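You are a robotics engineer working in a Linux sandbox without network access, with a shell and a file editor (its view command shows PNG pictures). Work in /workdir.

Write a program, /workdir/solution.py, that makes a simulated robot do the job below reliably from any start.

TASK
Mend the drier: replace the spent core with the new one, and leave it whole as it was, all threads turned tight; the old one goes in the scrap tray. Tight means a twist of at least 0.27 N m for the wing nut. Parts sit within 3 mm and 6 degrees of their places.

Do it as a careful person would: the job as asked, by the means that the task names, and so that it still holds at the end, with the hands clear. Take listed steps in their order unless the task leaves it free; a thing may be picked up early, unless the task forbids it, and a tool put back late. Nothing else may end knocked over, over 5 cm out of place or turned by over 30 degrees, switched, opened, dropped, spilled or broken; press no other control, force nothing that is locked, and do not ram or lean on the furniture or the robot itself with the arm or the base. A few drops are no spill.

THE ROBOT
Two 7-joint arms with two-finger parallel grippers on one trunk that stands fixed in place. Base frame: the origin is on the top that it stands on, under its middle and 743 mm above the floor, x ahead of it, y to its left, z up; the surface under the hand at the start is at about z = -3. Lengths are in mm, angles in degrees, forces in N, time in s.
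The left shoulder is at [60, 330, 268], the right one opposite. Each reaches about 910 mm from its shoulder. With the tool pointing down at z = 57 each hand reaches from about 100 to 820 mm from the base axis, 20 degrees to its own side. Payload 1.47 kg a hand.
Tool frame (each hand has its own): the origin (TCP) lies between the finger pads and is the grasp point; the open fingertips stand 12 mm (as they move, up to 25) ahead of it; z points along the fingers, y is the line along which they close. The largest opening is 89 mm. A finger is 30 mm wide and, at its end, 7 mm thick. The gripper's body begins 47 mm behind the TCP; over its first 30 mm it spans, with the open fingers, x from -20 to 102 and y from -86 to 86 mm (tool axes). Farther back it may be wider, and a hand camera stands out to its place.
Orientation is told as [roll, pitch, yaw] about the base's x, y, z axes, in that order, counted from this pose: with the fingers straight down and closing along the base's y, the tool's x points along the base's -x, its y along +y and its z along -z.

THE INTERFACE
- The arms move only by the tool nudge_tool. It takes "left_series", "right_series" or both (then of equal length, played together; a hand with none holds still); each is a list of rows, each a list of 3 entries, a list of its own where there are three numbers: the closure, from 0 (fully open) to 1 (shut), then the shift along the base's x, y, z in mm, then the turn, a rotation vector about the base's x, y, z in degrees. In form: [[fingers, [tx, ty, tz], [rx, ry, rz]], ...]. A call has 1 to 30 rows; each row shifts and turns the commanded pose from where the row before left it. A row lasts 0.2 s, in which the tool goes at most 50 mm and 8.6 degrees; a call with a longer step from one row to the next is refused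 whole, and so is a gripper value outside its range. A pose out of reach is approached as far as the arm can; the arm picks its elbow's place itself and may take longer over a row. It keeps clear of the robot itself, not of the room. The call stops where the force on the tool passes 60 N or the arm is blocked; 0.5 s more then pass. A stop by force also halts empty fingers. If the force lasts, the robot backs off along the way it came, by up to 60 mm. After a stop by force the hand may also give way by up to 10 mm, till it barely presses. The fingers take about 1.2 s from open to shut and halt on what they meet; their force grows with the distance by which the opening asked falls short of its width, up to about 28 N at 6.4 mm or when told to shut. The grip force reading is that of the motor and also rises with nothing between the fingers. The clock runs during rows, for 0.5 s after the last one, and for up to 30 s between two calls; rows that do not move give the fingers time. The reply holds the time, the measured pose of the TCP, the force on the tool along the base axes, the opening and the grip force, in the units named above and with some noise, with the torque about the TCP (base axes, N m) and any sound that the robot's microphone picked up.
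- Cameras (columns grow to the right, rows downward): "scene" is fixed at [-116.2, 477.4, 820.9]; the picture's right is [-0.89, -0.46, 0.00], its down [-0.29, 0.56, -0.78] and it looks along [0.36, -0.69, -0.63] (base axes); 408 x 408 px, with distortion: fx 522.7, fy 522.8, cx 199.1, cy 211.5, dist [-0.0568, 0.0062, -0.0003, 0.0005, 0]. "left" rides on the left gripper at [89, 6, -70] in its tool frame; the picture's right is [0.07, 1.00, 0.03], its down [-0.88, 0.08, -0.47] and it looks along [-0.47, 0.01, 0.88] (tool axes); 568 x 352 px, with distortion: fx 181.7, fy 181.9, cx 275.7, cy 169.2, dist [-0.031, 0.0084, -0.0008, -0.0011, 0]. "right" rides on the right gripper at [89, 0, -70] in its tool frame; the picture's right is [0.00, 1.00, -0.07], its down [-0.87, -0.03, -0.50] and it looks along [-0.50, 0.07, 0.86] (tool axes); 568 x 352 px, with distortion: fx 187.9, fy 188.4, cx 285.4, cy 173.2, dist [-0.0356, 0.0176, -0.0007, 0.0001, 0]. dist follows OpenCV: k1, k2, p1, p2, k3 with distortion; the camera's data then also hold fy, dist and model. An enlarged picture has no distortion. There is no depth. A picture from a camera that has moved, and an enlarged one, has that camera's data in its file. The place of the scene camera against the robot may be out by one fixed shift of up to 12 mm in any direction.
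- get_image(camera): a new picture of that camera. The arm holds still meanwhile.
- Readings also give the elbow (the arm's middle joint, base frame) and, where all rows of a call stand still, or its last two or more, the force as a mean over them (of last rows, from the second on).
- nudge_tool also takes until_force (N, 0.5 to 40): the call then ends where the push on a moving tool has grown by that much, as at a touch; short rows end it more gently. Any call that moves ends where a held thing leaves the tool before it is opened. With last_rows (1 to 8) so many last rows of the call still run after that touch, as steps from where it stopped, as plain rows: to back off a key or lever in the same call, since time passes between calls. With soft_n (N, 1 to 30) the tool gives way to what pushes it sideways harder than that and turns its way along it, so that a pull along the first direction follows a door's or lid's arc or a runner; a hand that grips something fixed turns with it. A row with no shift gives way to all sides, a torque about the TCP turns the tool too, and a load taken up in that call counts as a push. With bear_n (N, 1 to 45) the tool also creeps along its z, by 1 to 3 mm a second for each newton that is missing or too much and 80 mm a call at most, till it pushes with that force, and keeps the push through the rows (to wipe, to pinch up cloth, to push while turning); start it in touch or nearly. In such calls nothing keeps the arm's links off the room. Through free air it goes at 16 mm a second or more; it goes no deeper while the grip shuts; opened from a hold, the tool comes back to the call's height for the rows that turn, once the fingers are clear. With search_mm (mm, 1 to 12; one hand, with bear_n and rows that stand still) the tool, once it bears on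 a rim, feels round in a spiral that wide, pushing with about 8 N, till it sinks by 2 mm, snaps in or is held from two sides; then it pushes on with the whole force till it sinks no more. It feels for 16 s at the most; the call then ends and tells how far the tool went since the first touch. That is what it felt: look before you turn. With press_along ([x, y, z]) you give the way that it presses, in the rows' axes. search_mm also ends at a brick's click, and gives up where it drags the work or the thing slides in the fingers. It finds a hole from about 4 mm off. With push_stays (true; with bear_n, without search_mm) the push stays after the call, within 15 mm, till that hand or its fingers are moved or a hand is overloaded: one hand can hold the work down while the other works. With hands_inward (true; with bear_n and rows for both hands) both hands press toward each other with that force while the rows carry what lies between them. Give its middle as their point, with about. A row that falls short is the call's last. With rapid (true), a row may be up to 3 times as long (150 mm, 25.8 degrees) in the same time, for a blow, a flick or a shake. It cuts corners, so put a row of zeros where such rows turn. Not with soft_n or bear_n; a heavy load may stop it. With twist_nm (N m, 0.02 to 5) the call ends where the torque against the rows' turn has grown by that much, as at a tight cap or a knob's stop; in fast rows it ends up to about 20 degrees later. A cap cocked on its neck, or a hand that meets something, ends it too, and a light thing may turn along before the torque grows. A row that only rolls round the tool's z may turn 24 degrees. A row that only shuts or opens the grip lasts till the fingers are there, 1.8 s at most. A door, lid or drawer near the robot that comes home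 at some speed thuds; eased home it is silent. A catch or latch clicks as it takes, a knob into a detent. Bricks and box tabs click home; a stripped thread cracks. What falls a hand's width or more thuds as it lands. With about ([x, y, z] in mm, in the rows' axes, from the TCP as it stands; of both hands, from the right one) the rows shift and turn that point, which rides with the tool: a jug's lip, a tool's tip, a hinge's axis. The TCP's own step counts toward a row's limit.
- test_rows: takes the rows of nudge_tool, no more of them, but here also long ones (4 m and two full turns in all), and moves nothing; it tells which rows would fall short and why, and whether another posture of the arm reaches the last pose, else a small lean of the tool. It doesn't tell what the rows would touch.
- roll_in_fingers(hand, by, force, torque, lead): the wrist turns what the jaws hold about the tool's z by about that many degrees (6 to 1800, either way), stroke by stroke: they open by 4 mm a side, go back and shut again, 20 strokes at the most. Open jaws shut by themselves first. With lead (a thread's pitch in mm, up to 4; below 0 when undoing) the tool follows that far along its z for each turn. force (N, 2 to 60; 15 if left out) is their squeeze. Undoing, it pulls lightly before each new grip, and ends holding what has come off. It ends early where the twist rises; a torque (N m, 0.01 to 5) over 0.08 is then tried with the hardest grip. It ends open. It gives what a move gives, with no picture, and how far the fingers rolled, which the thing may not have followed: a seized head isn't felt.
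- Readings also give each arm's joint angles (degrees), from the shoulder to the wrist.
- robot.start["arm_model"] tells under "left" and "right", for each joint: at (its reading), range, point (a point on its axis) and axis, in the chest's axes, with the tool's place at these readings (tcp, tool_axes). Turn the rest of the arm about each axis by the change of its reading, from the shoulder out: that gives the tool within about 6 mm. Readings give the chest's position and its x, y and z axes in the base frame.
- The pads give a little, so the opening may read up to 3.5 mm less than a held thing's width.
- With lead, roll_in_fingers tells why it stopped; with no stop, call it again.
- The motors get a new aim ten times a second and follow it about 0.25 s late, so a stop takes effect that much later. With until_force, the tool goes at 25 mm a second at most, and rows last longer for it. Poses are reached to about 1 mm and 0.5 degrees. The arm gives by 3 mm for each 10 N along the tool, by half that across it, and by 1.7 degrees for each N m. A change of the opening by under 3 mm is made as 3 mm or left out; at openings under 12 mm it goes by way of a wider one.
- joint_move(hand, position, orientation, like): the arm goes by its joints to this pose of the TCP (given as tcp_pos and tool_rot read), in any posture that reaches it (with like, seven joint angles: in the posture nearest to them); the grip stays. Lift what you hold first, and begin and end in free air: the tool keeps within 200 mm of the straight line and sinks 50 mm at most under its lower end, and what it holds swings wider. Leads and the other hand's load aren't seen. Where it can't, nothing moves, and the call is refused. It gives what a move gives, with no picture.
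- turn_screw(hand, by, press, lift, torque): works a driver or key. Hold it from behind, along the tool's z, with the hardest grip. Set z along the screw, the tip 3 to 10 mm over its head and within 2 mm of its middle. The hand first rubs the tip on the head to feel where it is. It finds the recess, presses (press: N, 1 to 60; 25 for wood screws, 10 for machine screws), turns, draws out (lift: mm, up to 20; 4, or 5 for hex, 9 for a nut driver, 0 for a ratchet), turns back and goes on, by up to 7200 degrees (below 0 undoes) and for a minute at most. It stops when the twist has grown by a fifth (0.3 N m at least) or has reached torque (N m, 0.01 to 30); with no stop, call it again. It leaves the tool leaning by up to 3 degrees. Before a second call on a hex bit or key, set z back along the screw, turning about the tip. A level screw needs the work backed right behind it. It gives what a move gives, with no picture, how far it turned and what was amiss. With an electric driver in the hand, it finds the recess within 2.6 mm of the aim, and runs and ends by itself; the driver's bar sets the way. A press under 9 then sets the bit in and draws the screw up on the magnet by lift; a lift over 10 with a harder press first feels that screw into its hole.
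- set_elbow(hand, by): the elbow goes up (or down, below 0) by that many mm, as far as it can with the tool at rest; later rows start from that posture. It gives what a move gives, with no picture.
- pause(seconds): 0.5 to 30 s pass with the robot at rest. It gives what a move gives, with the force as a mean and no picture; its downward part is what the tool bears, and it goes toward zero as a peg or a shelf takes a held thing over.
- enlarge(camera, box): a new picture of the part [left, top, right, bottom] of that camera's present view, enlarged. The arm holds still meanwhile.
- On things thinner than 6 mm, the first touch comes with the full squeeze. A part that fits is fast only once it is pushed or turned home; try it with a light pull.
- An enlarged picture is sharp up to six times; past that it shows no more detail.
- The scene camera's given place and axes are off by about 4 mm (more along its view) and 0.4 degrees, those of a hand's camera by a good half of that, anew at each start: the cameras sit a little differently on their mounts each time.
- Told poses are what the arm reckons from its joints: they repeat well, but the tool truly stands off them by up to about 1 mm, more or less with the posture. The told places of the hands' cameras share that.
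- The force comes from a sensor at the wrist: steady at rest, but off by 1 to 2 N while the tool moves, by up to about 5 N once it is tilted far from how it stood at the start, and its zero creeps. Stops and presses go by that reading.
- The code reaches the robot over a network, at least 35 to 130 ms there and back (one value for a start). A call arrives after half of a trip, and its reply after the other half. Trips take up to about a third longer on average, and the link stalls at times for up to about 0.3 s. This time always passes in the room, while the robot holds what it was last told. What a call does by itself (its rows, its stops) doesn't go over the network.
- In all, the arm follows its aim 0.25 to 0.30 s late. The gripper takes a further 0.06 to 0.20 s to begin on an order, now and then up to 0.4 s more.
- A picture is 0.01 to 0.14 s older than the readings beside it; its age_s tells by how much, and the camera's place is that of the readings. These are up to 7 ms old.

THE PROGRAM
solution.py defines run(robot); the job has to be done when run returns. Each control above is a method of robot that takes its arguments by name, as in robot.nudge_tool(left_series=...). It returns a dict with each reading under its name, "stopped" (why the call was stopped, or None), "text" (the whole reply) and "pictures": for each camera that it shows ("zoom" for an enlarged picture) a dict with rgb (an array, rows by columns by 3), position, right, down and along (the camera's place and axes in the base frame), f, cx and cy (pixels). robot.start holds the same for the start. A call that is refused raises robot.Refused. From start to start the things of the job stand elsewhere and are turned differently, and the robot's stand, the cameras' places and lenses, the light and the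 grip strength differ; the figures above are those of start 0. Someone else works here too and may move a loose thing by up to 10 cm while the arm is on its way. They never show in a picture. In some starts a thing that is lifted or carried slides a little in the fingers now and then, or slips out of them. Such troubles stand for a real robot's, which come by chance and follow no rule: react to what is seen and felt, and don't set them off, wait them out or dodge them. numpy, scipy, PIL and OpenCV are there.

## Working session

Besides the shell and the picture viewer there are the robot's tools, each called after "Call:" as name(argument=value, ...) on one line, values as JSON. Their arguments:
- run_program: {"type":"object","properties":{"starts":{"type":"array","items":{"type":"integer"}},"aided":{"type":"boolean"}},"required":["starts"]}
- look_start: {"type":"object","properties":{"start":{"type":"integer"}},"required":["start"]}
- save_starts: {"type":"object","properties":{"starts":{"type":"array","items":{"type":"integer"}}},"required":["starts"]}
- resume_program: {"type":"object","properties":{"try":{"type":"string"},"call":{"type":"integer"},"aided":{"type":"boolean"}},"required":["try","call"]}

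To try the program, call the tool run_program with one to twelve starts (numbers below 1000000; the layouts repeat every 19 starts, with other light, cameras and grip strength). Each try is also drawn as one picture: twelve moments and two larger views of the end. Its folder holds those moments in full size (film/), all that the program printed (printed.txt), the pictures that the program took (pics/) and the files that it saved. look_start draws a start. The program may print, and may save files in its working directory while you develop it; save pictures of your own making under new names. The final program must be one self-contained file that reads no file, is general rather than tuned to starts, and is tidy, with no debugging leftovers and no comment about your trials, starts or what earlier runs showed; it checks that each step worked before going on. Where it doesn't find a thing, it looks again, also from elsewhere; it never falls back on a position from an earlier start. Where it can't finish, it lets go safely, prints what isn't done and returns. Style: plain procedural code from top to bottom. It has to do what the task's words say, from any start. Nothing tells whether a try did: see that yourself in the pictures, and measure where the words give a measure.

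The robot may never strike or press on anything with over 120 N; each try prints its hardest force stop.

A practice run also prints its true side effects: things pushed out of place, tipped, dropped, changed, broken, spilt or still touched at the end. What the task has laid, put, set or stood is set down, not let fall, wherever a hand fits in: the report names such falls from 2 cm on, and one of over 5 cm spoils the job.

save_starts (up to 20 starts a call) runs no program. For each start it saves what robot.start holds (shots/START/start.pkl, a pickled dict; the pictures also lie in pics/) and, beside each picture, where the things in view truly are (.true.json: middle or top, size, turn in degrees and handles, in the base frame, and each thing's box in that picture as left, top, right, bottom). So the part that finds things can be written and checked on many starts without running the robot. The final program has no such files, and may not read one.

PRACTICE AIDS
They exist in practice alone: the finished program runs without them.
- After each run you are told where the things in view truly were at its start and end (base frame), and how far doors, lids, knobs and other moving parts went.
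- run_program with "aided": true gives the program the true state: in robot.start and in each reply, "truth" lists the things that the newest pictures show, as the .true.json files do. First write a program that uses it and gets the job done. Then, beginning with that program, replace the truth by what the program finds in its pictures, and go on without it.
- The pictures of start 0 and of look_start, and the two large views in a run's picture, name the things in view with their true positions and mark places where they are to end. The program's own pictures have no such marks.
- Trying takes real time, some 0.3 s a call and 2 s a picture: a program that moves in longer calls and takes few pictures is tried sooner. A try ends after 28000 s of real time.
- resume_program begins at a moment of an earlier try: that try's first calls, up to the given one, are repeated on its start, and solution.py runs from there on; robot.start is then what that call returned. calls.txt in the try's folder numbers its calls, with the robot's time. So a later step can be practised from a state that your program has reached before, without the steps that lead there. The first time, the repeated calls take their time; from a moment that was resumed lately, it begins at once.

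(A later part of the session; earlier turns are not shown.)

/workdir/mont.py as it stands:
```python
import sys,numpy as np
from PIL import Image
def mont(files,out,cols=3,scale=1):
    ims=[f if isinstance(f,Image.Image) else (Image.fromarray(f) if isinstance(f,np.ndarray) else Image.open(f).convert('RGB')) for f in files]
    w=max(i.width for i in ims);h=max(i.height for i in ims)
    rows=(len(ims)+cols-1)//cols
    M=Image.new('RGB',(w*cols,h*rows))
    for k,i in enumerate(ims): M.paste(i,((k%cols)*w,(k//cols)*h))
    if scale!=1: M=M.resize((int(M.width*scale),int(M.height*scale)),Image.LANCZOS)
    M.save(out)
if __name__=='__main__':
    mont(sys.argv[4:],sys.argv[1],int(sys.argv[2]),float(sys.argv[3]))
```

```bash
cd /workdir && cat src/d_survey.py
```

```text
# ---------------------------------------------------------------- finding the things

def set_up(robot):
    work.robot, work.held, work.closure, work.things, work.hand_clouds = robot, None, 0.0, [], {}
    note(robot.start)
    picture = robot.start["pictures"]["left"]
    work.lens, work.told_mount = lens_of(picture), inv(work.tool) @ camera_pose(picture)
    work.mount, work.table = work.told_mount, -5.0
    work.finger, work.robot_cloud = finger_shape(), robot_cloud()
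    work.ball = unit(surface(box([-1, 1], [-1, 1], [-1, 1]), 0.3))
    work.base = make_thing("drier's base", base_shape(), GREEN)
    work.tray = make_thing("scrap tray", tray_shape(), RED)
    work.leaflet = make_thing("leaflet", leaflet_shape())
    work.shell = make_thing("shell", shell_shape(), GREEN, [(90, roll) for roll in (-20, -10, 0, 10, 20)])
    work.plate = make_thing("spring plate", plate_shape(), None, [(30, 0), (121, 0), (180, 0)], 1)
    core, nut = core_shape(), nut_shape()
    work.spent = make_thing("spent core", core, BROWN, [(90, 0)], 1)
    work.fresh = make_thing("new core", core, CREAM, [(90, 0)], 1)
    work.nuts = [make_thing("wing nut", nut, BRASS, [(113, 0), (90, -18), (90, 18), (180, 0)]) for _ in range(2)]
    describe_holds()


def seat(height=0.0, side=0):
    """A pose on the drier's axis, or on that of one of its rods."""
    return work.base.pose @ pose(work.base.size * (side * ROD_SPREAD, 0, height))


def find_on_table(thing, views, sizes, stretches, count, floor=0.0):
    """Search the whole table for an upright thing of uncertain size; returns the share of its edges that fit."""
    spots, tries, results = table_grid((-220, 821), (-570, 471), floor), [], [(0, 0, None, thing.size)]
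    for size in sizes:
        thing.size = np.ones(3) * size
        tries += [(score, at, thing.size) for score, at in sweep(thing, views, [(0, 0)], spots, count)]
    for _, thing.pose, thing.size in best_first(tries)[:5]:
        share = fit_with_size(thing, views, stretches)
        results.append((share * likeness(thing, views, thing.pose)[0], share, thing.pose, thing.size))
    _, share, thing.pose, thing.size = best_first(results)[0]
    return share


def measure_drier():
    """From all round the drier, fit its place and size together with the camera's seat on the hand."""
    shell, base = work.shell, work.base
    base.pose, base.size = shell.pose, shell.size
    centre = seat(110)[:3, 3]
    views = look_round(centre + 100 * UP, lambda: [wide_view(), close_view(centre, 85)])
    if not views:
        raise Trouble("the drier is out of reach")
    set_jaws(26)
    views.append(close_view(apply(work.tool, 12 * UP), 26))
    start, size = shell.pose, shell.size

    def place(numbers):
        work.mount = work.told_mount @ pose(numbers[:3], numbers[3:6])
        shell.size = base.size = size + numbers[6] / 100
        shell.pose = start @ pose(numbers[7:10], UP * numbers[10])
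        base.pose = shell.pose @ pose((*numbers[11:13], 0), UP * numbers[13])

    pairs = [(view, thing) for view in views for thing in [shell, base] + view.fingers]
    spreads = [3, 3, 3, 0.3, 0.3, 0.3, 5, 10, 10, 10, 5, 0.1, 0.1, 0.05]
    if adjust(pairs, place, spreads, (14, 12, 10, 8, 8, 6, 5, 4, 3, 2.5, 2)) < 0.55:
        raise Trouble("the drier does not look as it should")
    work.table = seat(-SEAT_HEIGHT)[2, 3]
    for part in [work.plate, work.spent, work.fresh] + work.nuts:
        part.size = shell.size
    work.spent.pose, work.plate.pose = seat(), seat(CORE_LENGTH - PEG_LENGTH)
    for nut, side in zip(work.nuts, (-1, 1)):
        nut.pose, nut.side, nut.snug, nut.tight = seat(FLANGE_TOP, side), side, False, False
        identify(nut, views[1::2], spun(nut, nut.pose), 2, (0, 3, 6, 9))
    return views[:-1:2]


def survey():
    """Look round from one station after another till drier, tray and new core are found."""
    views = []
    for station in STATIONS:
        views += look_round(station)
        if not views:
            continue
        if work.base.pose is None:
            work.grey = np.median([view.image[:len(view.image) // 3] for view in views], axis=(0, 1, 2))
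            if find_on_table(work.shell, views, (0.9, 0.98), [[1, 1, 1]], 4, 0.94 * SEAT_HEIGHT) < 0.45:
                work.shell.pose = None
                continue
            views += measure_drier()
        for thing, sizes, stretches, count, least in (
                (work.leaflet, (0.94, 0.98, 1.02, 1.06), [[1, 1, 1]], 16, 0.4),
                (work.tray, [(0.92, 0.92, 1), (0.92, 1.04, 1), (1.04, 1.04, 1)], np.eye(3), 3, 0.5),
                (work.fresh, [work.base.size], [[0, 0, 0]], 250, 0.6)):
            if find_on_table(thing, views, sizes, stretches, count) < least:
                thing.pose = None
        if work.tray.pose is not None and work.fresh.pose is not None:
            return
    missing = [thing.name for thing in (work.base, work.tray, work.fresh) if thing.pose is None]
    raise Trouble("cannot find the " + " nor the ".join(missing))


def still_there(thing):
    """With one picture, confirm and refine the place of a part whose height is known."""
    before, view = thing.pose, view_of(thing)
    thing.pose = search(thing, [view], [before], 4)[0][1]
    share = fit(thing, [view], (5, 5, 0.05, 0.03, 0.03, 5))
    there = share * likeness(thing, [view], thing.pose)[0] > SURE
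    thing.pose = nearest_twin(thing, thing.pose, before) if there else before
    return there


def confirm(thing):
    """Look at a thing closely where it should be; returns whether it stands or lies there."""
    views = views_from_above(thing)
    return (identify(thing, views, spun(thing, thing.pose), 10)
            or identify(thing, views, rest_poses(thing, thing.rests, middle(thing), lowest(thing)), 24))


def supports(thing):
    """Spots that a part may have come to rest on: the table and the top faces of the other things."""
    spots = [table_grid((-40, FRONT), (-480, 480))]
    for other in others(thing, work.leaflet):
        cloud = apply(sized(other), other.shape.cloud)
        spots.append(cloud[(outside(cloud - UP, [other]) < -0.3) & (outside(cloud + 3 * UP, [other]) > 1)])
    return np.vstack(spots)


def hunt(thing, station):
    """Search for a lost thing from high above one place; returns whether it was found."""
    views = look_round(station, lambda: [close_view(np.r_[station[:2], work.table], 190)])
    if not views:
        return False
    guesses = [search(thing, views, spun(thing, clue), 15, range(0, 130, 10))[0] for clue in thing.clues]
    doubtful = []
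    for _, thing.pose in best_first(guesses + sweep(thing, views, thing.rests, supports(thing), 25))[:3]:
        views = views_from_above(thing, 25, HIGH)
        starts = rest_poses(thing, thing.rests, middle(thing), lowest(thing))
        if identify(thing, views, starts, 8 + thing.shape.radius / 3, (-8, 0, 8)) and confirm(thing):
            return True
        doubtful.append((thing.pose, views))
    for thing.pose, views in doubtful:
        starts = any_poses(thing, middle(thing))
        if identify(thing, views, starts, 8 + thing.shape.radius / 4, (-16, -8, 0, 8, 16, 24)) and confirm(thing):
            return True
    return False


def find(thing):
    """Look for a thing where it should be, then round there, then all over the table."""
    if thing.pose is not None:
        if confirm(thing):
            return
        thing.clues = [thing.pose]
    near = np.clip(np.mean([clue[:2, 3] for clue in thing.clues], axis=0), (170, -160), (450, 160))
    for station in [(*near, HIGH)] + STATIONS:
        thing.pose = None
        if hunt(thing, station):
            return
    thing.pose = None
    raise Trouble("cannot find the " + thing.name)


def covered(thing):
    """Whether a part is hidden under the shell or the spring plate."""
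    return thing.pose is not None and any(
        lid.pose is not None and norm((middle(lid) - middle(thing))[:2]) < 20 and highest(lid) > highest(thing)
        for lid in (work.shell, work.plate))


def take_stock():
    """Look at each thing whose place is in doubt: the tall shell first, what else is lost last."""
    if norm(lean_of(work.tool)) > 10:
        withdraw()
    small = [work.tray, work.plate, work.fresh, work.spent] + work.nuts
    for thing in [work.shell] + sorted(small, key=lambda thing: thing.pose is None):
        if thing.in_doubt and not covered(thing):
            find(thing)
            thing.in_doubt = False


def doubt_all():
    for thing in work.things:
        thing.in_doubt = True
```

```bash
cd /workdir && head -c 29000 src/e_handling.py
```

```text
# ---------------------------------------------------------------- taking a part up

def describe_holds():
    """How each part is gripped.

    Standing, it is taken from above: by that width, at those yaws, with the fingertips at that height.
    Lying, it is pinched by its girth, at the height of its waist.
    """
    round_about = range(0, 360, 10)
    work.shell.hold = SimpleNamespace(width=23.6, yaws=(90, 270), tips=FLANGE_TOP + 3.5, girth=71, waist=70)
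    work.plate.hold = SimpleNamespace(width=28, yaws=round_about, tips=16.5, girth=51.4, waist=11)
    work.spent.hold = work.fresh.hold = SimpleNamespace(width=53.2, yaws=round_about, tips=57, girth=53.2, waist=50)
    for nut in work.nuts:
        nut.hold = SimpleNamespace(width=5.4, yaws=(0, 180), tips=15.6, girth=42, waist=18)


def tip_reach(opening):
    return 11.3 + finger_advance(opening)


def grasp_on(thing, yaw, lean=0):
    """The tool's pose in the frame of a part that it holds from above."""
    size = thing.size[0]
    tips = pointing_down(UP * (thing.hold.tips * size + 16 * abs(np.sin(np.radians(lean)))), yaw)
    return tips @ pose(turn=(0, lean, 0)) @ pose(-UP * tip_reach(thing.hold.width * size))


def pinch_on(thing, yaw, lean):
    """The tool's pose and the width for level jaws that pinch a part however it lies."""
    tool = pointing_down(apply(sized(thing), UP * thing.hold.waist), yaw) @ pose(turn=(0, lean, 0))
    across = apply(inv(tool) @ sized(thing), thing.shape.corners)[:, 1]
    width = min(np.ptp(across), thing.hold.girth * thing.size[0])
    tool = tool @ pose((0, (across.min() + across.max()) / 2, 14 - tip_reach(width)))
    tips = apply(tool @ finger_poses(width)[0], work.finger.corners)[:, 2].min()
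    return raised(tool, max(0, max(lowest(thing), work.table) + 0.8 - tips)), width


def righted(thing, grip, width):
    """The most upright attitude in which a part that is held so can be set on the table."""
    hinge = unit(np.cross(UP, grip[2, :3]))
    for tilt in [*range(0, 33, 4), *sorted(tilt for tilt, _ in thing.rests if tilt > 32)]:
        attitude = pose(turn=tilt * hinge)
        if hand_level(attitude @ inv(grip), width) > lowest(thing, attitude):
            return attitude
    return thing.pose


def grasps(thing):
    """The ways to take a part as it stands or lies, each as (cost, the tool's pose, width)."""
    ways, tilt = [], tilt_of(thing.pose)
    if tilt < 35:
        for yaw, lean in product(thing.hold.yaws, (0, -12, 12, -24, 24)):
            ways.append((4 * abs(lean), thing.pose @ grasp_on(thing, yaw, lean), thing.hold.width * thing.size[0]))
    lying = 20 < tilt < 160
    along = bearing(thing.pose[:3, 2 if lying else 1])
    for turn, lean in product(range(0, 360, 180 if lying and thing.shape.radius > 45 else 30), range(-40, 61, 5)):
        tool, width = pinch_on(thing, along + turn, lean)
        left_tilt = tilt_of(righted(thing, inv(tool) @ thing.pose, width))
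        askew = turn % 180 > 0 and (lying or thing.period > 1)
        ways.append((300 + abs(lean) + 4 * left_tilt + 600 * askew, tool, width))
    return ways


def holding(width):
    return max(2.0, width - 4.5) < work.opening < width + 3


def take_hold(thing):
    work.held, work.grip = thing, inv(work.tool) @ thing.pose
    work.grip[1, 3] -= middle(thing, work.grip)[1]
    thing.clues, thing.in_doubt, thing.set_down = [thing.pose], True, False


def let_go():
    work.held = None
    play([jaw_row(max(work.opening + 12, 26))])


def pick(thing):
    """Take a part where it was last seen."""
    room, whole_room, before, options = room_round(thing), room_round(), thing.pose, []
    for cost, tool, width in grasps(thing):
        opening = min(width + 18, WIDEST)
        cost += wrist_cost(tool) + crowding(room, tool, opening)
        if cost < np.inf and outside(apply(tool, hand_cloud(opening)), [thing]).min() > 1:
            entry = way_in(whole_room, tool, opening)[-1]
            hover = raised(entry, highest(thing) + 25 - apply(entry, hand_cloud(opening))[:, 2].min())
            options.append((cost, [hover, raised(hover, -15), entry, tool], width, opening))
    best = best_in_reach(options, lambda option: route(option[1][0]) + option[1])
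    if not best:
        raise Trouble("cannot get at the " + thing.name)
    _, way, width, opening = best
    travel(way[0])
    watch_for_moved_things()
    set_jaws(opening)
    if not still_there(thing):
        raise Mishap(f"the {thing.name} is not where it was")
    way = [thing.pose @ inv(before) @ corner for corner in way]
    settle_on(way[1])
    if (feel_to(way[2], 7) or feel_to(way[3], 7)) and norm((way[3] - work.tool)[:3, 3]) > 4:
        raise Mishap(f"something is in the way of the {thing.name}")
    play([jaw_row(0)])
    if not max(2, 0.3 * width) < work.opening < width + 5:
        let_go()
        raise Mishap(f"the fingers have missed the {thing.name}")
    take_hold(thing)


def held_from_above(thing):
    return holding(thing.hold.width * thing.size[0]) and tilt_of(work.grip) > (152 if thing.period == 1 else 174)


# ---------------------------------------------------------------- setting a part down

def look_in_hand():
    """Measure how the part sits in the fingers; returns whether it is seen there."""
    thing, view = work.held, view_of(work.held, 8)
    pads = view.tool @ pose(UP * (tip_reach(work.opening) - 8))
    slides = box([0], [0], np.arange(2, -20, -1.0))
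    tries, results = [], []
    for swing in range(-30, 31, 3):
        start = pads @ pose(turn=(0, swing, 0)) @ inv(pads) @ view.tool @ work.grip
        scores = likeness(thing, [view], start, slides)
        tries.append((scores.max() + (swing == 0), raised(start, slides[scores.argmax(), 2]), swing))
    for _, thing.pose, swing in best_first(tries)[:3]:
        share = fit(thing, [view], (2, 0.3, 3, 0.5, 3, 0.5), axes=view.tool)
        results.append((share - 0.08 * (swing != 0), thing.pose))
    share, at = best_first(results)[0]
    if share > 0.4:
        work.grip = inv(view.tool) @ at
    thing.pose = work.tool @ work.grip
    return share > 0.4


def lower_onto(thing, goals, stops, exact):
    """Lower the held part onto the best of the (cost, pose) goals, checking it at these heights above."""
    room, options = room_round(thing), []
    for cost, goal in goals:
        tool = goal @ inv(work.grip)
        options.append((cost + crowding(room, tool, work.opening + 14) + wrist_cost(tool), goal, tool))
    best = best_in_reach(options, lambda option: route(raised(option[2], stops[0])) + [option[2]])
    if not best:
        raise Mishap("there is no room to set down the " + thing.name)
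    goal, force = best[1], 14 if thing is work.shell else 5
    thing.clues.append(goal)
    travel(raised(best[2], stops[0]))
    for height, lower in zip(stops, stops[1:] + [-8 if exact else -14]):
        if not look_in_hand() and exact:
            raise Mishap(f"the {thing.name} sits badly in the fingers")
        if exact:
            settle_on(raised(goal, height) @ inv(work.grip))
        if feel_to(raised(work.tool, goal[2, 3] + lower - thing.pose[2, 3]), force):
            break
    if exact and thing.pose[2, 3] - goal[2, 3] > 3.5:
        play([row()] * 3, bear_n=force, search_mm=4)
        if thing.pose[2, 3] - goal[2, 3] > 3.5:
            raise Mishap(f"the {thing.name} does not go into its place")
    work.grip = inv(work.tool) @ raised(thing.pose, goal[2, 3] - thing.pose[2, 3])
    thing.pose, thing.set_down = goal, True


def turned_ways(thing, goals):
    """The goals, each with a cost for turning the part that far."""
    return [(norm(turn_of(goal @ inv(thing.pose))) / 10, goal) for goal in goals]


def set_aside(thing):
    """Set the held part on bare table near by, as upright as the hold allows."""
    attitude = righted(thing, work.grip, work.opening)
    need = norm(apply(attitude, thing.shape.corners - thing.shape.centre)[:, :2] - attitude[:2, 3], axis=1).max()
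    bare = (room_round(thing).narrow <= np.float32(work.table)).astype(np.uint8)
    places = table_grid((130, 500), (-260, 300), step=15)
    space = 2 * cv2.distanceTransform(bare, cv2.DIST_L2, 5)[cells_of(places)] - need
    costs = norm(places[:, :2] - middle(thing)[:2], axis=1) / 4 + np.where(space > 14, np.maximum(0, 55 - space), np.inf)
    for shoulder in SHOULDER, SHOULDER * [1, -1]:
        costs += 3 * np.maximum(0, 210 - norm(places[:, :2] - shoulder, axis=1))
    goals = []
    for _ in range(16):
        cost, place = costs.min(), places[costs.argmin()]
        ways = [resting(thing, yawed(yaw) @ attitude, place, work.table) for yaw in range(0, 360, 20)]
        goals += [(cost + extra, goal) for extra, goal in turned_ways(thing, ways)]
        costs[norm(places - place, axis=1) < 50] = np.inf
    lower_onto(thing, goals, [22], False)
    let_go()


def move_aside(thing):
    pick(thing)
    set_aside(thing)


def scrap(core):
    pick(core)
    if not held_from_above(core):
        return set_aside(core)
    floor = pose(np.r_[work.tray.pose[:2, 3], work.table + 4])
    lower_onto(core, turned_ways(core, [floor @ yawed(yaw) for yaw in range(0, 360, 15)]), [45], False)
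    let_go()


def home_of(part):
    """Where a part of the drier belongs."""
    if part is work.plate:
        return raised(pose(work.fresh.pose[:3, 3]), (CORE_LENGTH - PEG_LENGTH) * part.size[0])
    return seat()


def fit_in(part):
    """Put a part in its place on the drier; the shell goes back the way round that it was."""
    pick(part)
    if not held_from_above(part):
        return set_aside(part)
    if part is work.shell:
        lower_onto(part, [(0, seat()), (1000, seat() @ yawed(180))], [132, 28], True)
    else:
        ways = turned_ways(part, [home_of(part) @ yawed(yaw) for yaw in range(0, 360, 15)])
        lower_onto(part, ways, [20 if part is work.plate else 30], True)
    let_go()


# ---------------------------------------------------------------- the wing nuts

def over_nut(nut, yaw):
    return pointing_down(nut.pose[:3, 3] + grasp_on(nut, 0)[:3, 3], yaw)


def plan_strokes(nut):
    """The freest sweep of the hand round a nut, as the yaw at its clockwise end and its angle."""
    room, options = room_round(nut), []
    costs = {yaw: crowding(room, over_nut(nut, yaw), PAST_WINGS) for yaw in range(0, 360, 15)}
    for yaw, stroke in product(costs, (180, 90)):
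        wrist = wrist_at(over_nut(nut, yaw))
        if -155 < wrist < 160 - stroke:
            cost = 15 * np.mean([costs[(yaw + turn) % 360] for turn in range(-15, stroke + 16, 15)])
            options.append((cost + abs(wrist + stroke / 2) - 20 * stroke, yaw, stroke))
    best = best_in_reach(options, lambda option: route(over_nut(nut, option[1] - 12))
                         + [over_nut(nut, option[1] + option[2] + 12)])
    if not best:
        raise Trouble("there is no room to turn a wing nut")
    return best[1:]


def straddle(nut):
    """Bring the open fingers down beside the wings; returns the angle of a stroke and how far into it the hand is."""
    yaw = bearing(nut.pose[:3, 0])
    nut.pose = pose(np.r_[(nut.pose[:2, 3] + seat(0, nut.side)[:2, 3]) / 2, nut.pose[2, 3]], UP * yaw)
    start, stroke = plan_strokes(nut)
    into = (yaw - 2 * nut.snug - start) % stroke
    tool = over_nut(nut, start + into)
    set_jaws(PAST_WINGS)
    travel(raised(tool, 16))
    settle_on(raised(tool, 16))
    if feel_to(tool, 7):
        raise Mishap("something is in the way of a wing nut")
    nut.in_doubt = True
    return stroke, into


def regrip(nut, turn):
    """Open past the wings, turn the hand back and take the wings again, by their faces or by their tips."""
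    if turn:
        play([jaw_row(PAST_WINGS)])
        play(spin_rows(turn))
        error = over_nut(nut, 0)[:3, 3] - work.tool[:3, 3]
        if abs(error).max() > 0.8:
            play([row(error)])
    play([jaw_row(0)])
    if not (holding(nut.hold.width * nut.size[0]) or holding(nut.hold.girth * nut.size[0])):
        let_go()
        raise Mishap("the fingers have missed a wing nut")


def take_nut_off(nut):
    """Turn a nut up its rod till it follows a light pull, and set it aside."""
    lead, top = PITCH * nut.size[0] / 360, seat(ROD_TOP)[2, 3]
    nut.snug = nut.tight = False
    stroke, into = straddle(nut)
    angle, back = stroke - into, 0
    for _ in range(int(((top - nut.pose[2, 3]) / lead + 1440) / stroke)):
        regrip(nut, back)
        rise = np.clip(top - 0.5 - nut.pose[2, 3], 0, angle * lead)
        if play(spin_rows(angle, rise)):
            break
        nut.pose, angle, back = raised(nut.pose, rise) @ yawed(angle), stroke, -stroke
        if nut.pose[2, 3] > top - 1.2:
            take_hold(nut)
            if not feel_to(raised(work.tool, 9), 4.5):
                return set_aside(nut)
            work.held, nut.pose = None, nut.clues[0]
    let_go()
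    raise Mishap("a wing nut does not come off")


def put_nut_on(nut):
    """Set a nut on the tip of its rod and give it most of a turn."""
    pick(nut)
    if not held_from_above(nut):
        return set_aside(nut)
    goals = [seat(ROD_TOP - 1.5, nut.side) @ yawed(yaw) for yaw in range(0, 360, 10)]
    lower_onto(nut, [(-wrist_at(goal @ inv(work.grip)), goal) for goal in goals], [12], True)
    for angle in range(int(work.wrist) + 160, 30, -30):
        shares = np.linspace(0, 1, 13)[1:]
        corners = [raised(nut.pose, -share * angle / 330) @ yawed(-share * angle) @ inv(work.grip) for share in shares]
        if in_reach(corners):
            play(rows_through(corners), twist_nm=0.15)
            break
    let_go()


def turn_tight(last):
    """Turn on in small steps, to that angle of the wrist at most; returns whether the twist stays high enough."""
    twists = [0.0, work.twist]
    while min(twists[-2:]) < TIGHT and work.wrist > last:
        play([row(turn=-UP * np.clip(10 * (TIGHT + 0.1 - max(twists[-2:])), 1, 4))])
        twists.append(work.twist)
    return min(twists[-2:]) >= TIGHT


def tighten_nut(nut):
    """Run a nut down its rod till it is snug, then turn it tight."""
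    lead, seated = PITCH * nut.size[0] / 360, seat(FLANGE_TOP)[2, 3]
    stroke, into = straddle(nut)
    last = work.wrist - into
    for count in range(int(((nut.pose[2, 3] - seated) / lead + 1440) / stroke)):
        regrip(nut, stroke if count else 0)
        gap, wrist = nut.pose[2, 3] - seated, work.wrist
        sink = np.clip(min(gap, (wrist - last) * lead), 0, None)
        if wrist > last and (gap > 2 or not nut.snug):
            nut.snug = bool(play(spin_rows(last - wrist, -sink, 23 if gap > 1.8 else 6.1), twist_nm=0.12))
        nut.tight = nut.snug and turn_tight(last)
        nut.pose = raised(nut.pose, -sink) @ yawed(work.wrist - wrist)
        if nut.tight:
            return let_go()
    let_go()
    raise Mishap("a wing nut does not get tight")


# ---------------------------------------------------------------- the job

def stands_at(thing, goal, slack=2.8):
    return norm(thing.pose[:3, 3] - goal[:3, 3]) < slack and tilt_of(thing.pose) < 5


def threaded(nut):
    offset = nut.pose[:3, 3] - seat(FLANGE_TOP, nut.side)[:3, 3]
    return norm(offset[:2]) < 2.5 and -3 < offset[2] < 13 and tilt_of(nut.pose) < 10


def stands_aside(part):
    """Whether a part stands upright on the table, off the drier."""
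    return tilt_of(part.pose) < 15 and part.pose[2, 3] < work.table + 10


def in_tray(core):
    return abs(apply(inv(sized(work.tray)), middle(core))[:2]).max() < 55 and middle(core)[2] < work.table + 52


def steps_left():
    """What is still to do as the things lie now, in its order; each step is (words, action, part)."""
    stack = [work.fresh, work.plate, work.shell]
    while stack and stack[0].set_down and stands_at(stack[0], home_of(stack[0])):
        stack.pop(0)
    steps = []
    for nut in work.nuts:
        jammed = nut.tight and not stands_at(nut, seat(FLANGE_TOP, nut.side))
        if threaded(nut) and (stack or jammed):
            steps.append(("take a wing nut off", take_nut_off, nut))
        elif stack and not stands_aside(nut):
            steps.append(("set a wing nut aside", move_aside, nut))
    steps += [(f"set the {part.name} aside", move_aside, part) for part in stack[:0:-1] if not stands_aside(part)]
    if not in_tray(work.spent):
        steps.append(("put the spent core in the scrap tray", scrap, work.spent))
    steps += [(f"put the {part.name} in its place", fit_in, part) for part in stack]
    for nut in work.nuts:
        if stack or not threaded(nut):
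            steps.append(("put a wing nut on", put_nut_on, nut))
        if stack or not nut.tight:
            steps.append(("tighten a wing nut", tighten_nut, nut))
    return steps


def work_through():
    """Do one step after another, and see after each how the things lie."""
    mishaps = 0
    for _ in range(50):
        try:
            if work.held:
                set_aside(work.held)
            take_stock()
            steps = steps_left()
            work.to_do = [words for words, _, _ in steps]
            if not steps:
                return
            _, action, part = steps[0]
            action(part)
        except Mishap as reason:
            print(f"Mishap: {reason}.")
            doubt_all()
            mishaps += 1
            if mishaps > 14:
                break
    raise Trouble("the job does not get on")


def clear_hand():
    """Set down whatever is held, open the hand and take it up."""
    try:
        if work.held:
            feel_to(raised(work.tool, work.table - lowest(work.held) - 10), 14 if work.held is work.shell else 5)
        let_go()
        withdraw()
    except (Mishap, work.robot.Refused) as reason:
        print(f"The hand may not be clear: {reason}.")


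def run(robot):
    set_up(robot)
    work.to_do = ["the whole job"]
    try:
        park_right_arm()
        survey()
        work_through()
        # The second nut draws the shell down further, so the first one is tried again, and all is looked at once more.
        work.nuts[0].tight = False
        doubt_all()
        work_through()
        print("The drier is mended.")
    except (Trouble, Mishap, robot.Refused) as reason:
        print(f"Stopped: {reason}. Not done: {'; '.join(work.to_do)}.")
    clear_hand()
```

```bash
cd /workdir && cat dev/debug.py && echo ------ && cat dev/off.py && echo ----- && cat lg.sh && echo ---- && cat dev/sub.py && ls dev runs
```

```text
# ======== debug wrapper (development only)
import pickle as _pk, time as _tm, traceback as _tb
_D = SimpleNamespace(n=0, depth=0, truth={}, clock=0, stop=None, touched=set(), tw=[], elbow=450)
np.set_printoptions(precision=1, suppress=True, linewidth=200)
_TN = {"shell": "drier shell"}
def _desc(t):
    if getattr(t, 'pose', None) is None: return t.name + ' ?'
    s = '%s %s foot %.1f yaw %.1f tilt %.1f' % (t.name, middle(t), t.pose[2, 3], bearing(t.pose[:3, 0]), tilt_of(t.pose))
    L = _D.truth.get(_TN.get(t.name, t.name))
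    if L:
        x = min(L, key=lambda x: norm(np.array(x['centre']) - middle(t)))
        s += ' | true %s foot %s yaw %s tilt %s' % ([int(a) for a in x['centre']], x.get('foot_top_z', [None])[0], x['yaw'], x['tilt'])
    return s
_LOG = []
def _say(*a):
    with open('log.txt', 'a') as f: print('%6.1f %s' % (_D.clock, ' ' * _D.depth), *a, file=f)
class _Proxy:
    def __init__(s, r): s.r = r; s.start = r.start; s.Refused = r.Refused; s.calls = 0
    def __getattr__(s, name):
        def f(**k):
            r = getattr(s.r, name)(**k); s.calls += 1
            if 'clock' in r: _D.clock = r['clock']
            if r.get('pictures') and r.get('truth'):
                T = {}
                for t in r['truth']:
                    if 'centre' in t: T.setdefault(t['name'], []).append(t)
                for n, L in T.items():
                    for t in L:
                        O = _D.truth.get(n, [])
                        h = getattr(work, 'held', None)
                        if O and len(O) >= len(L) + (n == 'wing nut' and len(L) == 1) and min(norm(np.array(o['centre']) - t['centre']) for o in O) > 8 and n not in _D.touched: _say('MOVED', n, [o['centre'] for o in O], t['centre'], t['yaw'], t['tilt'])
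                    if not (h and _TN.get(h.name, h.name) == n): _D.touched.discard(n)
                _D.truth.update(T)
            if getattr(work, 'held', None): _D.touched.add(_TN.get(work.held.name, work.held.name))
            if 'left_elbow' in r and r['left_elbow'][2] < _D.elbow - 30: _D.elbow = r['left_elbow'][2]; _say('elbow', r['left_elbow'], r['left_joint angles'])
            if name == 'nudge_tool' and abs(r['left_ft_torque'][2]) > .1 and not r['stopped']: _D.tw.append('%.0f:%.2f' % (r['left_tool_rot'][2], r['left_ft_torque'][2]))
            if name == 'nudge_tool' and (r['stopped'] or 'search_mm' in k or norm(r['left_contact_force']) > 14):
                ex = [l for l in r['text'].split('\n') if not l.startswith(('left', 'right', 'chest', 'clock'))]
                _say('.', {a: b for a, b in k.items() if 'series' not in a}, r['left_tcp_pos'], r['left_tool_rot'][2], 'F', r['left_contact_force'], 'Tz', r['left_ft_torque'][2], 'w', r['left_gripper_width'], (r['stopped'] or '').split('): ')[-1][:40], ex if 'search_mm' in k else '')
            if name == 'test_rows' and 'every row' not in r['text']: _D.short = getattr(_D, 'short', 0) + 1; (_D.short % 10 == 1) and _say('x', r['text'][:130])
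            return r
        return f
_make_view = make_view
def make_view(picture, opening):
    v = _make_view(picture, opening); v.n = _D.n
    d = dict(picture); d['rgb'] = cv2.imencode('.png', picture['rgb'])[1]
    d.update(opening=opening, truth=dict(_D.truth), clock=_D.clock, calls=work.robot.calls, work={k: getattr(work, k, None) for k in ('mount', 'told_mount', 'table', 'grey', 'grip', 'tool', 'wrist', 'closure', 'lens')},
             things=[(t.pose, t.size) for t in work.things], held=[t is work.held for t in work.things])
    _pk.dump(d, open('v%03d.pkl' % _D.n, 'wb')); _D.n += 1
    return v
def _wrap(name):
    g = globals()[name]
    def f(*a, **k):
        n0 = _D.n; _D.depth += 1; t0 = _tm.process_time(); held = getattr(work, 'held', None)
        try: r = g(*a, **k)
        finally: _D.depth -= 1
        t = a[0] if a and hasattr(a[0], 'shape') and hasattr(a[0], 'name') else held
        vs = [v.n for v in a[1]] if len(a) > 1 and isinstance(a[1], list) and a[1] and hasattr(a[1][0], 'n') else list(range(n0, _D.n))
        _say(name, '->', np.round(r, 2) if isinstance(r, float) else (r if not isinstance(r, (list, np.ndarray, SimpleNamespace)) else ''), _desc(t) if t else '', 'v%d-%d' % (vs[0], vs[-1]) if vs else '',
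             ('grip %s %s' % (work.grip[:3, 3], work.grip[:2, 2] * 57.3)) if name == 'look_in_hand' else '', 'q %.2f l %.2f' % (_D.q, _D.l) if name in ('identify', 'still_there', 'look_in_hand') else '', 'c%d cpu %.1f' % (work.robot.calls, _tm.process_time() - t0))
        if name == 'turn_tight': _say('  twists', *_D.tw[-14:]); _D.tw = []
        if name in ('pick', 'lower_onto'): _say('  tool', work.tool[:3, 3], 'yaw %.0f lean' % yaw_of(work.tool), lean_of(work.tool)[:2], 'wrist %.0f w %.1f' % (work.wrist, work.opening))
        if name == 'measure_drier':
            m = inv(work.told_mount) @ work.mount; _say('  mount', m[:3, 3], turn_of(m), 'size %.3f table %.1f' % (work.base.size[0], work.table), _desc(work.shell))
        if name == _D.stop: raise Trouble('debug stop')
        return r
    globals()[name] = f
_D.q = _D.l = 0
_fit, _likeness = fit, likeness
def fit(*a, **k):
    r = _fit(*a, **k); l = _likeness(a[0], a[1], a[0].pose)[0]
    if getattr(_D, 'key', None) != (a[1][0].n if a[1] else 0, id(a[0])) or r * l > _D.q * _D.l: _D.q, _D.l = r, l
    _D.key = (a[1][0].n if a[1] else 0, id(a[0])); return r
_fws = fit_with_size
def fit_with_size(*a, **k):
    r = _fws(*a, **k); l = _likeness(a[0], a[1], a[0].pose)[0]
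    if getattr(_D, 'key', None) != (a[1][0].n if a[1] else 0, id(a[0])) or r * l > _D.q * _D.l: _D.q, _D.l = r, l
    _D.key = (a[1][0].n if a[1] else 0, id(a[0])); return r
for _n in 'find_on_table measure_drier survey identify still_there hunt pick look_in_hand lower_onto straddle take_nut_off put_nut_on turn_tight tighten_nut'.split():
    if _n in globals(): _wrap(_n)
_print = print
def print(*a, **k):
    _print(*a, **k)
    if 'file' not in k: _say('PRINT', *a)
_run = run
def run(robot):
    try: _run(_Proxy(robot))
    except Exception: _tb.print_exc(); print(_tb.format_exc())
------
"""offline harness: exec the src files, load saved pictures"""
import pickle,glob,sys,time
sys.path.insert(0,'/workdir')
from mont import mont
for _f in sorted(glob.glob('/workdir/src/*.py')): exec(compile(open(_f).read(),_f,'exec'))
np.set_printoptions(precision=1,suppress=True,linewidth=200)
def toolof(st):
    T=pose(st['left_tcp_pos']);T[:3,:3]=Rotation.from_euler('xyz',st['left_tool_rot'],degrees=True).as_matrix()@np.diag([-1.,1,-1]);return T
def loadviews(files,reset=True):
    P=[pickle.load(open(f,'rb')) for f in files]
    if reset:
        work.things=[];work.finger=finger_shape();work.told_mount=inv(toolof(P[0]['state']))@camera_pose(P[0]);work.mount=work.told_mount.copy();work.table=-5.
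    V=[make_view(p,p['state']['left_gripper_width']) for p in P]
    for v,p in zip(V,P): v.truth=p.get('truth');v.rgb=p['rgb']
    return V
def truth(V):
    T={}
    for v in V:
        for t in v.truth or []:
            if 'centre' in t: T.setdefault(t['name'],{})[t['centre'][1]]=t
    return {k:[x[j] for j in sorted(x)] for k,x in T.items()}
def overlay(v,things=None,z=1):
    im=(255*(np.clip(v.image,0,255)/255)**0.75).astype(np.uint8)
    if z!=1: im=cv2.resize(im,None,fx=z,fy=z)
    for t in (others() if things is None else things):
        m=match_edges(v,t,3)
        if not m: continue
        u=project(v.lens,apply(to_camera(v)@sized(t),m.points));ok=(abs(misses([m]))<1.3)&(m.trust>.25)
        for a,o in zip(u,ok):
            x,y=np.round((a+.5)*z-.5).astype(int);im[y:y+1,x:x+1]=(0,255,255) if o else (255,0,255)
    return im
def desc(t,at=None):
    at=t.pose if at is None else at
    return '%s %s foot %.1f yaw %.1f tilt %.1f size %s'%(t.name,middle(t,at),at[2,3],bearing(at[:3,0]),tilt_of(at),(t.size*100))
import os
def rundir(start): return sorted(glob.glob('/workdir/runs/*_start%s'%start))[-1] if str(start).isdigit() else '/workdir/runs/'+start
def restore(start,n):
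    """set up work as it was when view n was taken"""
    p=pickle.load(open(rundir(start)+'/v%03d.pkl'%n,'rb'))
    if not hasattr(work,'nuts'):
        set_up(SimpleNamespace(start=pickle.load(open('/workdir/shots/0/start.pkl','rb'))))
    for k,v in p['work'].items(): setattr(work,k,v)
    for t,(a,s) in zip(work.things,p['things']): t.pose,t.size=a,s
    work.held=([t for t,h in zip(work.things,p['held']) if h]+[None])[0]; work.opening=p['opening']
    for nut,side in zip(work.nuts,(-1,1)): nut.side,nut.snug,nut.tight=side,False,False
    return p
def views(start,ns):
    V=[]
    for n in ns:
        p=pickle.load(open(rundir(start)+'/v%03d.pkl'%n,'rb'));p['rgb']=cv2.imdecode(p['rgb'],1)
        v=make_view(p,p['opening']);v.rgb=p['rgb'];v.truth=p['truth'];v.n=n;V.append(v)
    return V
def sheet(name,ims,cols=2):
    ims=[np.dstack([i]*3) if i.ndim==2 else i for i in ims];ims=[i if i.dtype==np.uint8 else (np.clip(i,0,1)*255).astype(np.uint8) for i in ims]
    ims=[cv2.resize(i,ims[0].shape[1::-1]) for i in ims];ims+=[0*ims[0]]*(-len(ims)%cols)
    cv2.imwrite(name,np.vstack([np.hstack(ims[i:i+cols]) for i in range(0,len(ims),cols)])[...,::-1])
-----
#!/bin/bash
# lg.sh start [from [to]] : compact log of the last run of that start
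d=$(ls -d /workdir/runs/*_start$1 | tail -1)
awk -v a=${2:-0} -v b=${3:-99999} '$1>=a && $1<=b' $d/log.txt | grep -v "twist_nm': 0.12.*[0-9]  $" | grep -v " find -> " | sed -e 's/  */ /g' -e 's/stopped in row [0-9]* (left hand): the//' -e 's/ cpu [0-9.]*//' -e 's/\[ /[/g' | cut -c1-${W:-200}
----
def sub(p,a,b):
    p='/workdir/'+p;s=open(p).read();assert s.count(a)==1,(p,s.count(a),a);open(p,'w').write(s.replace(a,b))
def fn(p,name,new):
    """replace a whole top-level function"""
    import re
    p='/workdir/'+p;s=open(p).read();i=s.index('\ndef %s('%name)+1;m=re.search(r'\n\n\n(?=\S)',s[i:]);j=i+m.start()+1 if m else len(s)
    open(p,'w').write(s[:i]+new.strip('\n')+'\n'+s[j:] if new else s[:i]+s[j+2:])
dev:
P2.pkl
debug.py
dims.json
e1.py
e2.py
e3.py
e4.py
e5.py
e6.py
e7.py
e8.py
exp_reach.py
f1.py
f2.py
f3.py
fitlib.py
kin.py
off.py
shapes.py
stop.py
sub.py
t1.py
t2.py
t3.py
xlib.py

runs:
002_start5
003_start0
004_start0
005_start0
006_start0
007_start0
008_start0
010_start10
010_start1004
010_start11
010_start3
011_start13
012_start190
012_start191
012_start192
012_start193
012_start194
012_start195
012_start196
012_start197
012_start198
012_start199
012_start200
012_start201
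013_start191
013_start192
013_start200
013_start202
013_start203
013_start204
013_start205
013_start206
013_start207
013_start208
014_start200
015_start200
015_start201
015_start202
015_start204
```

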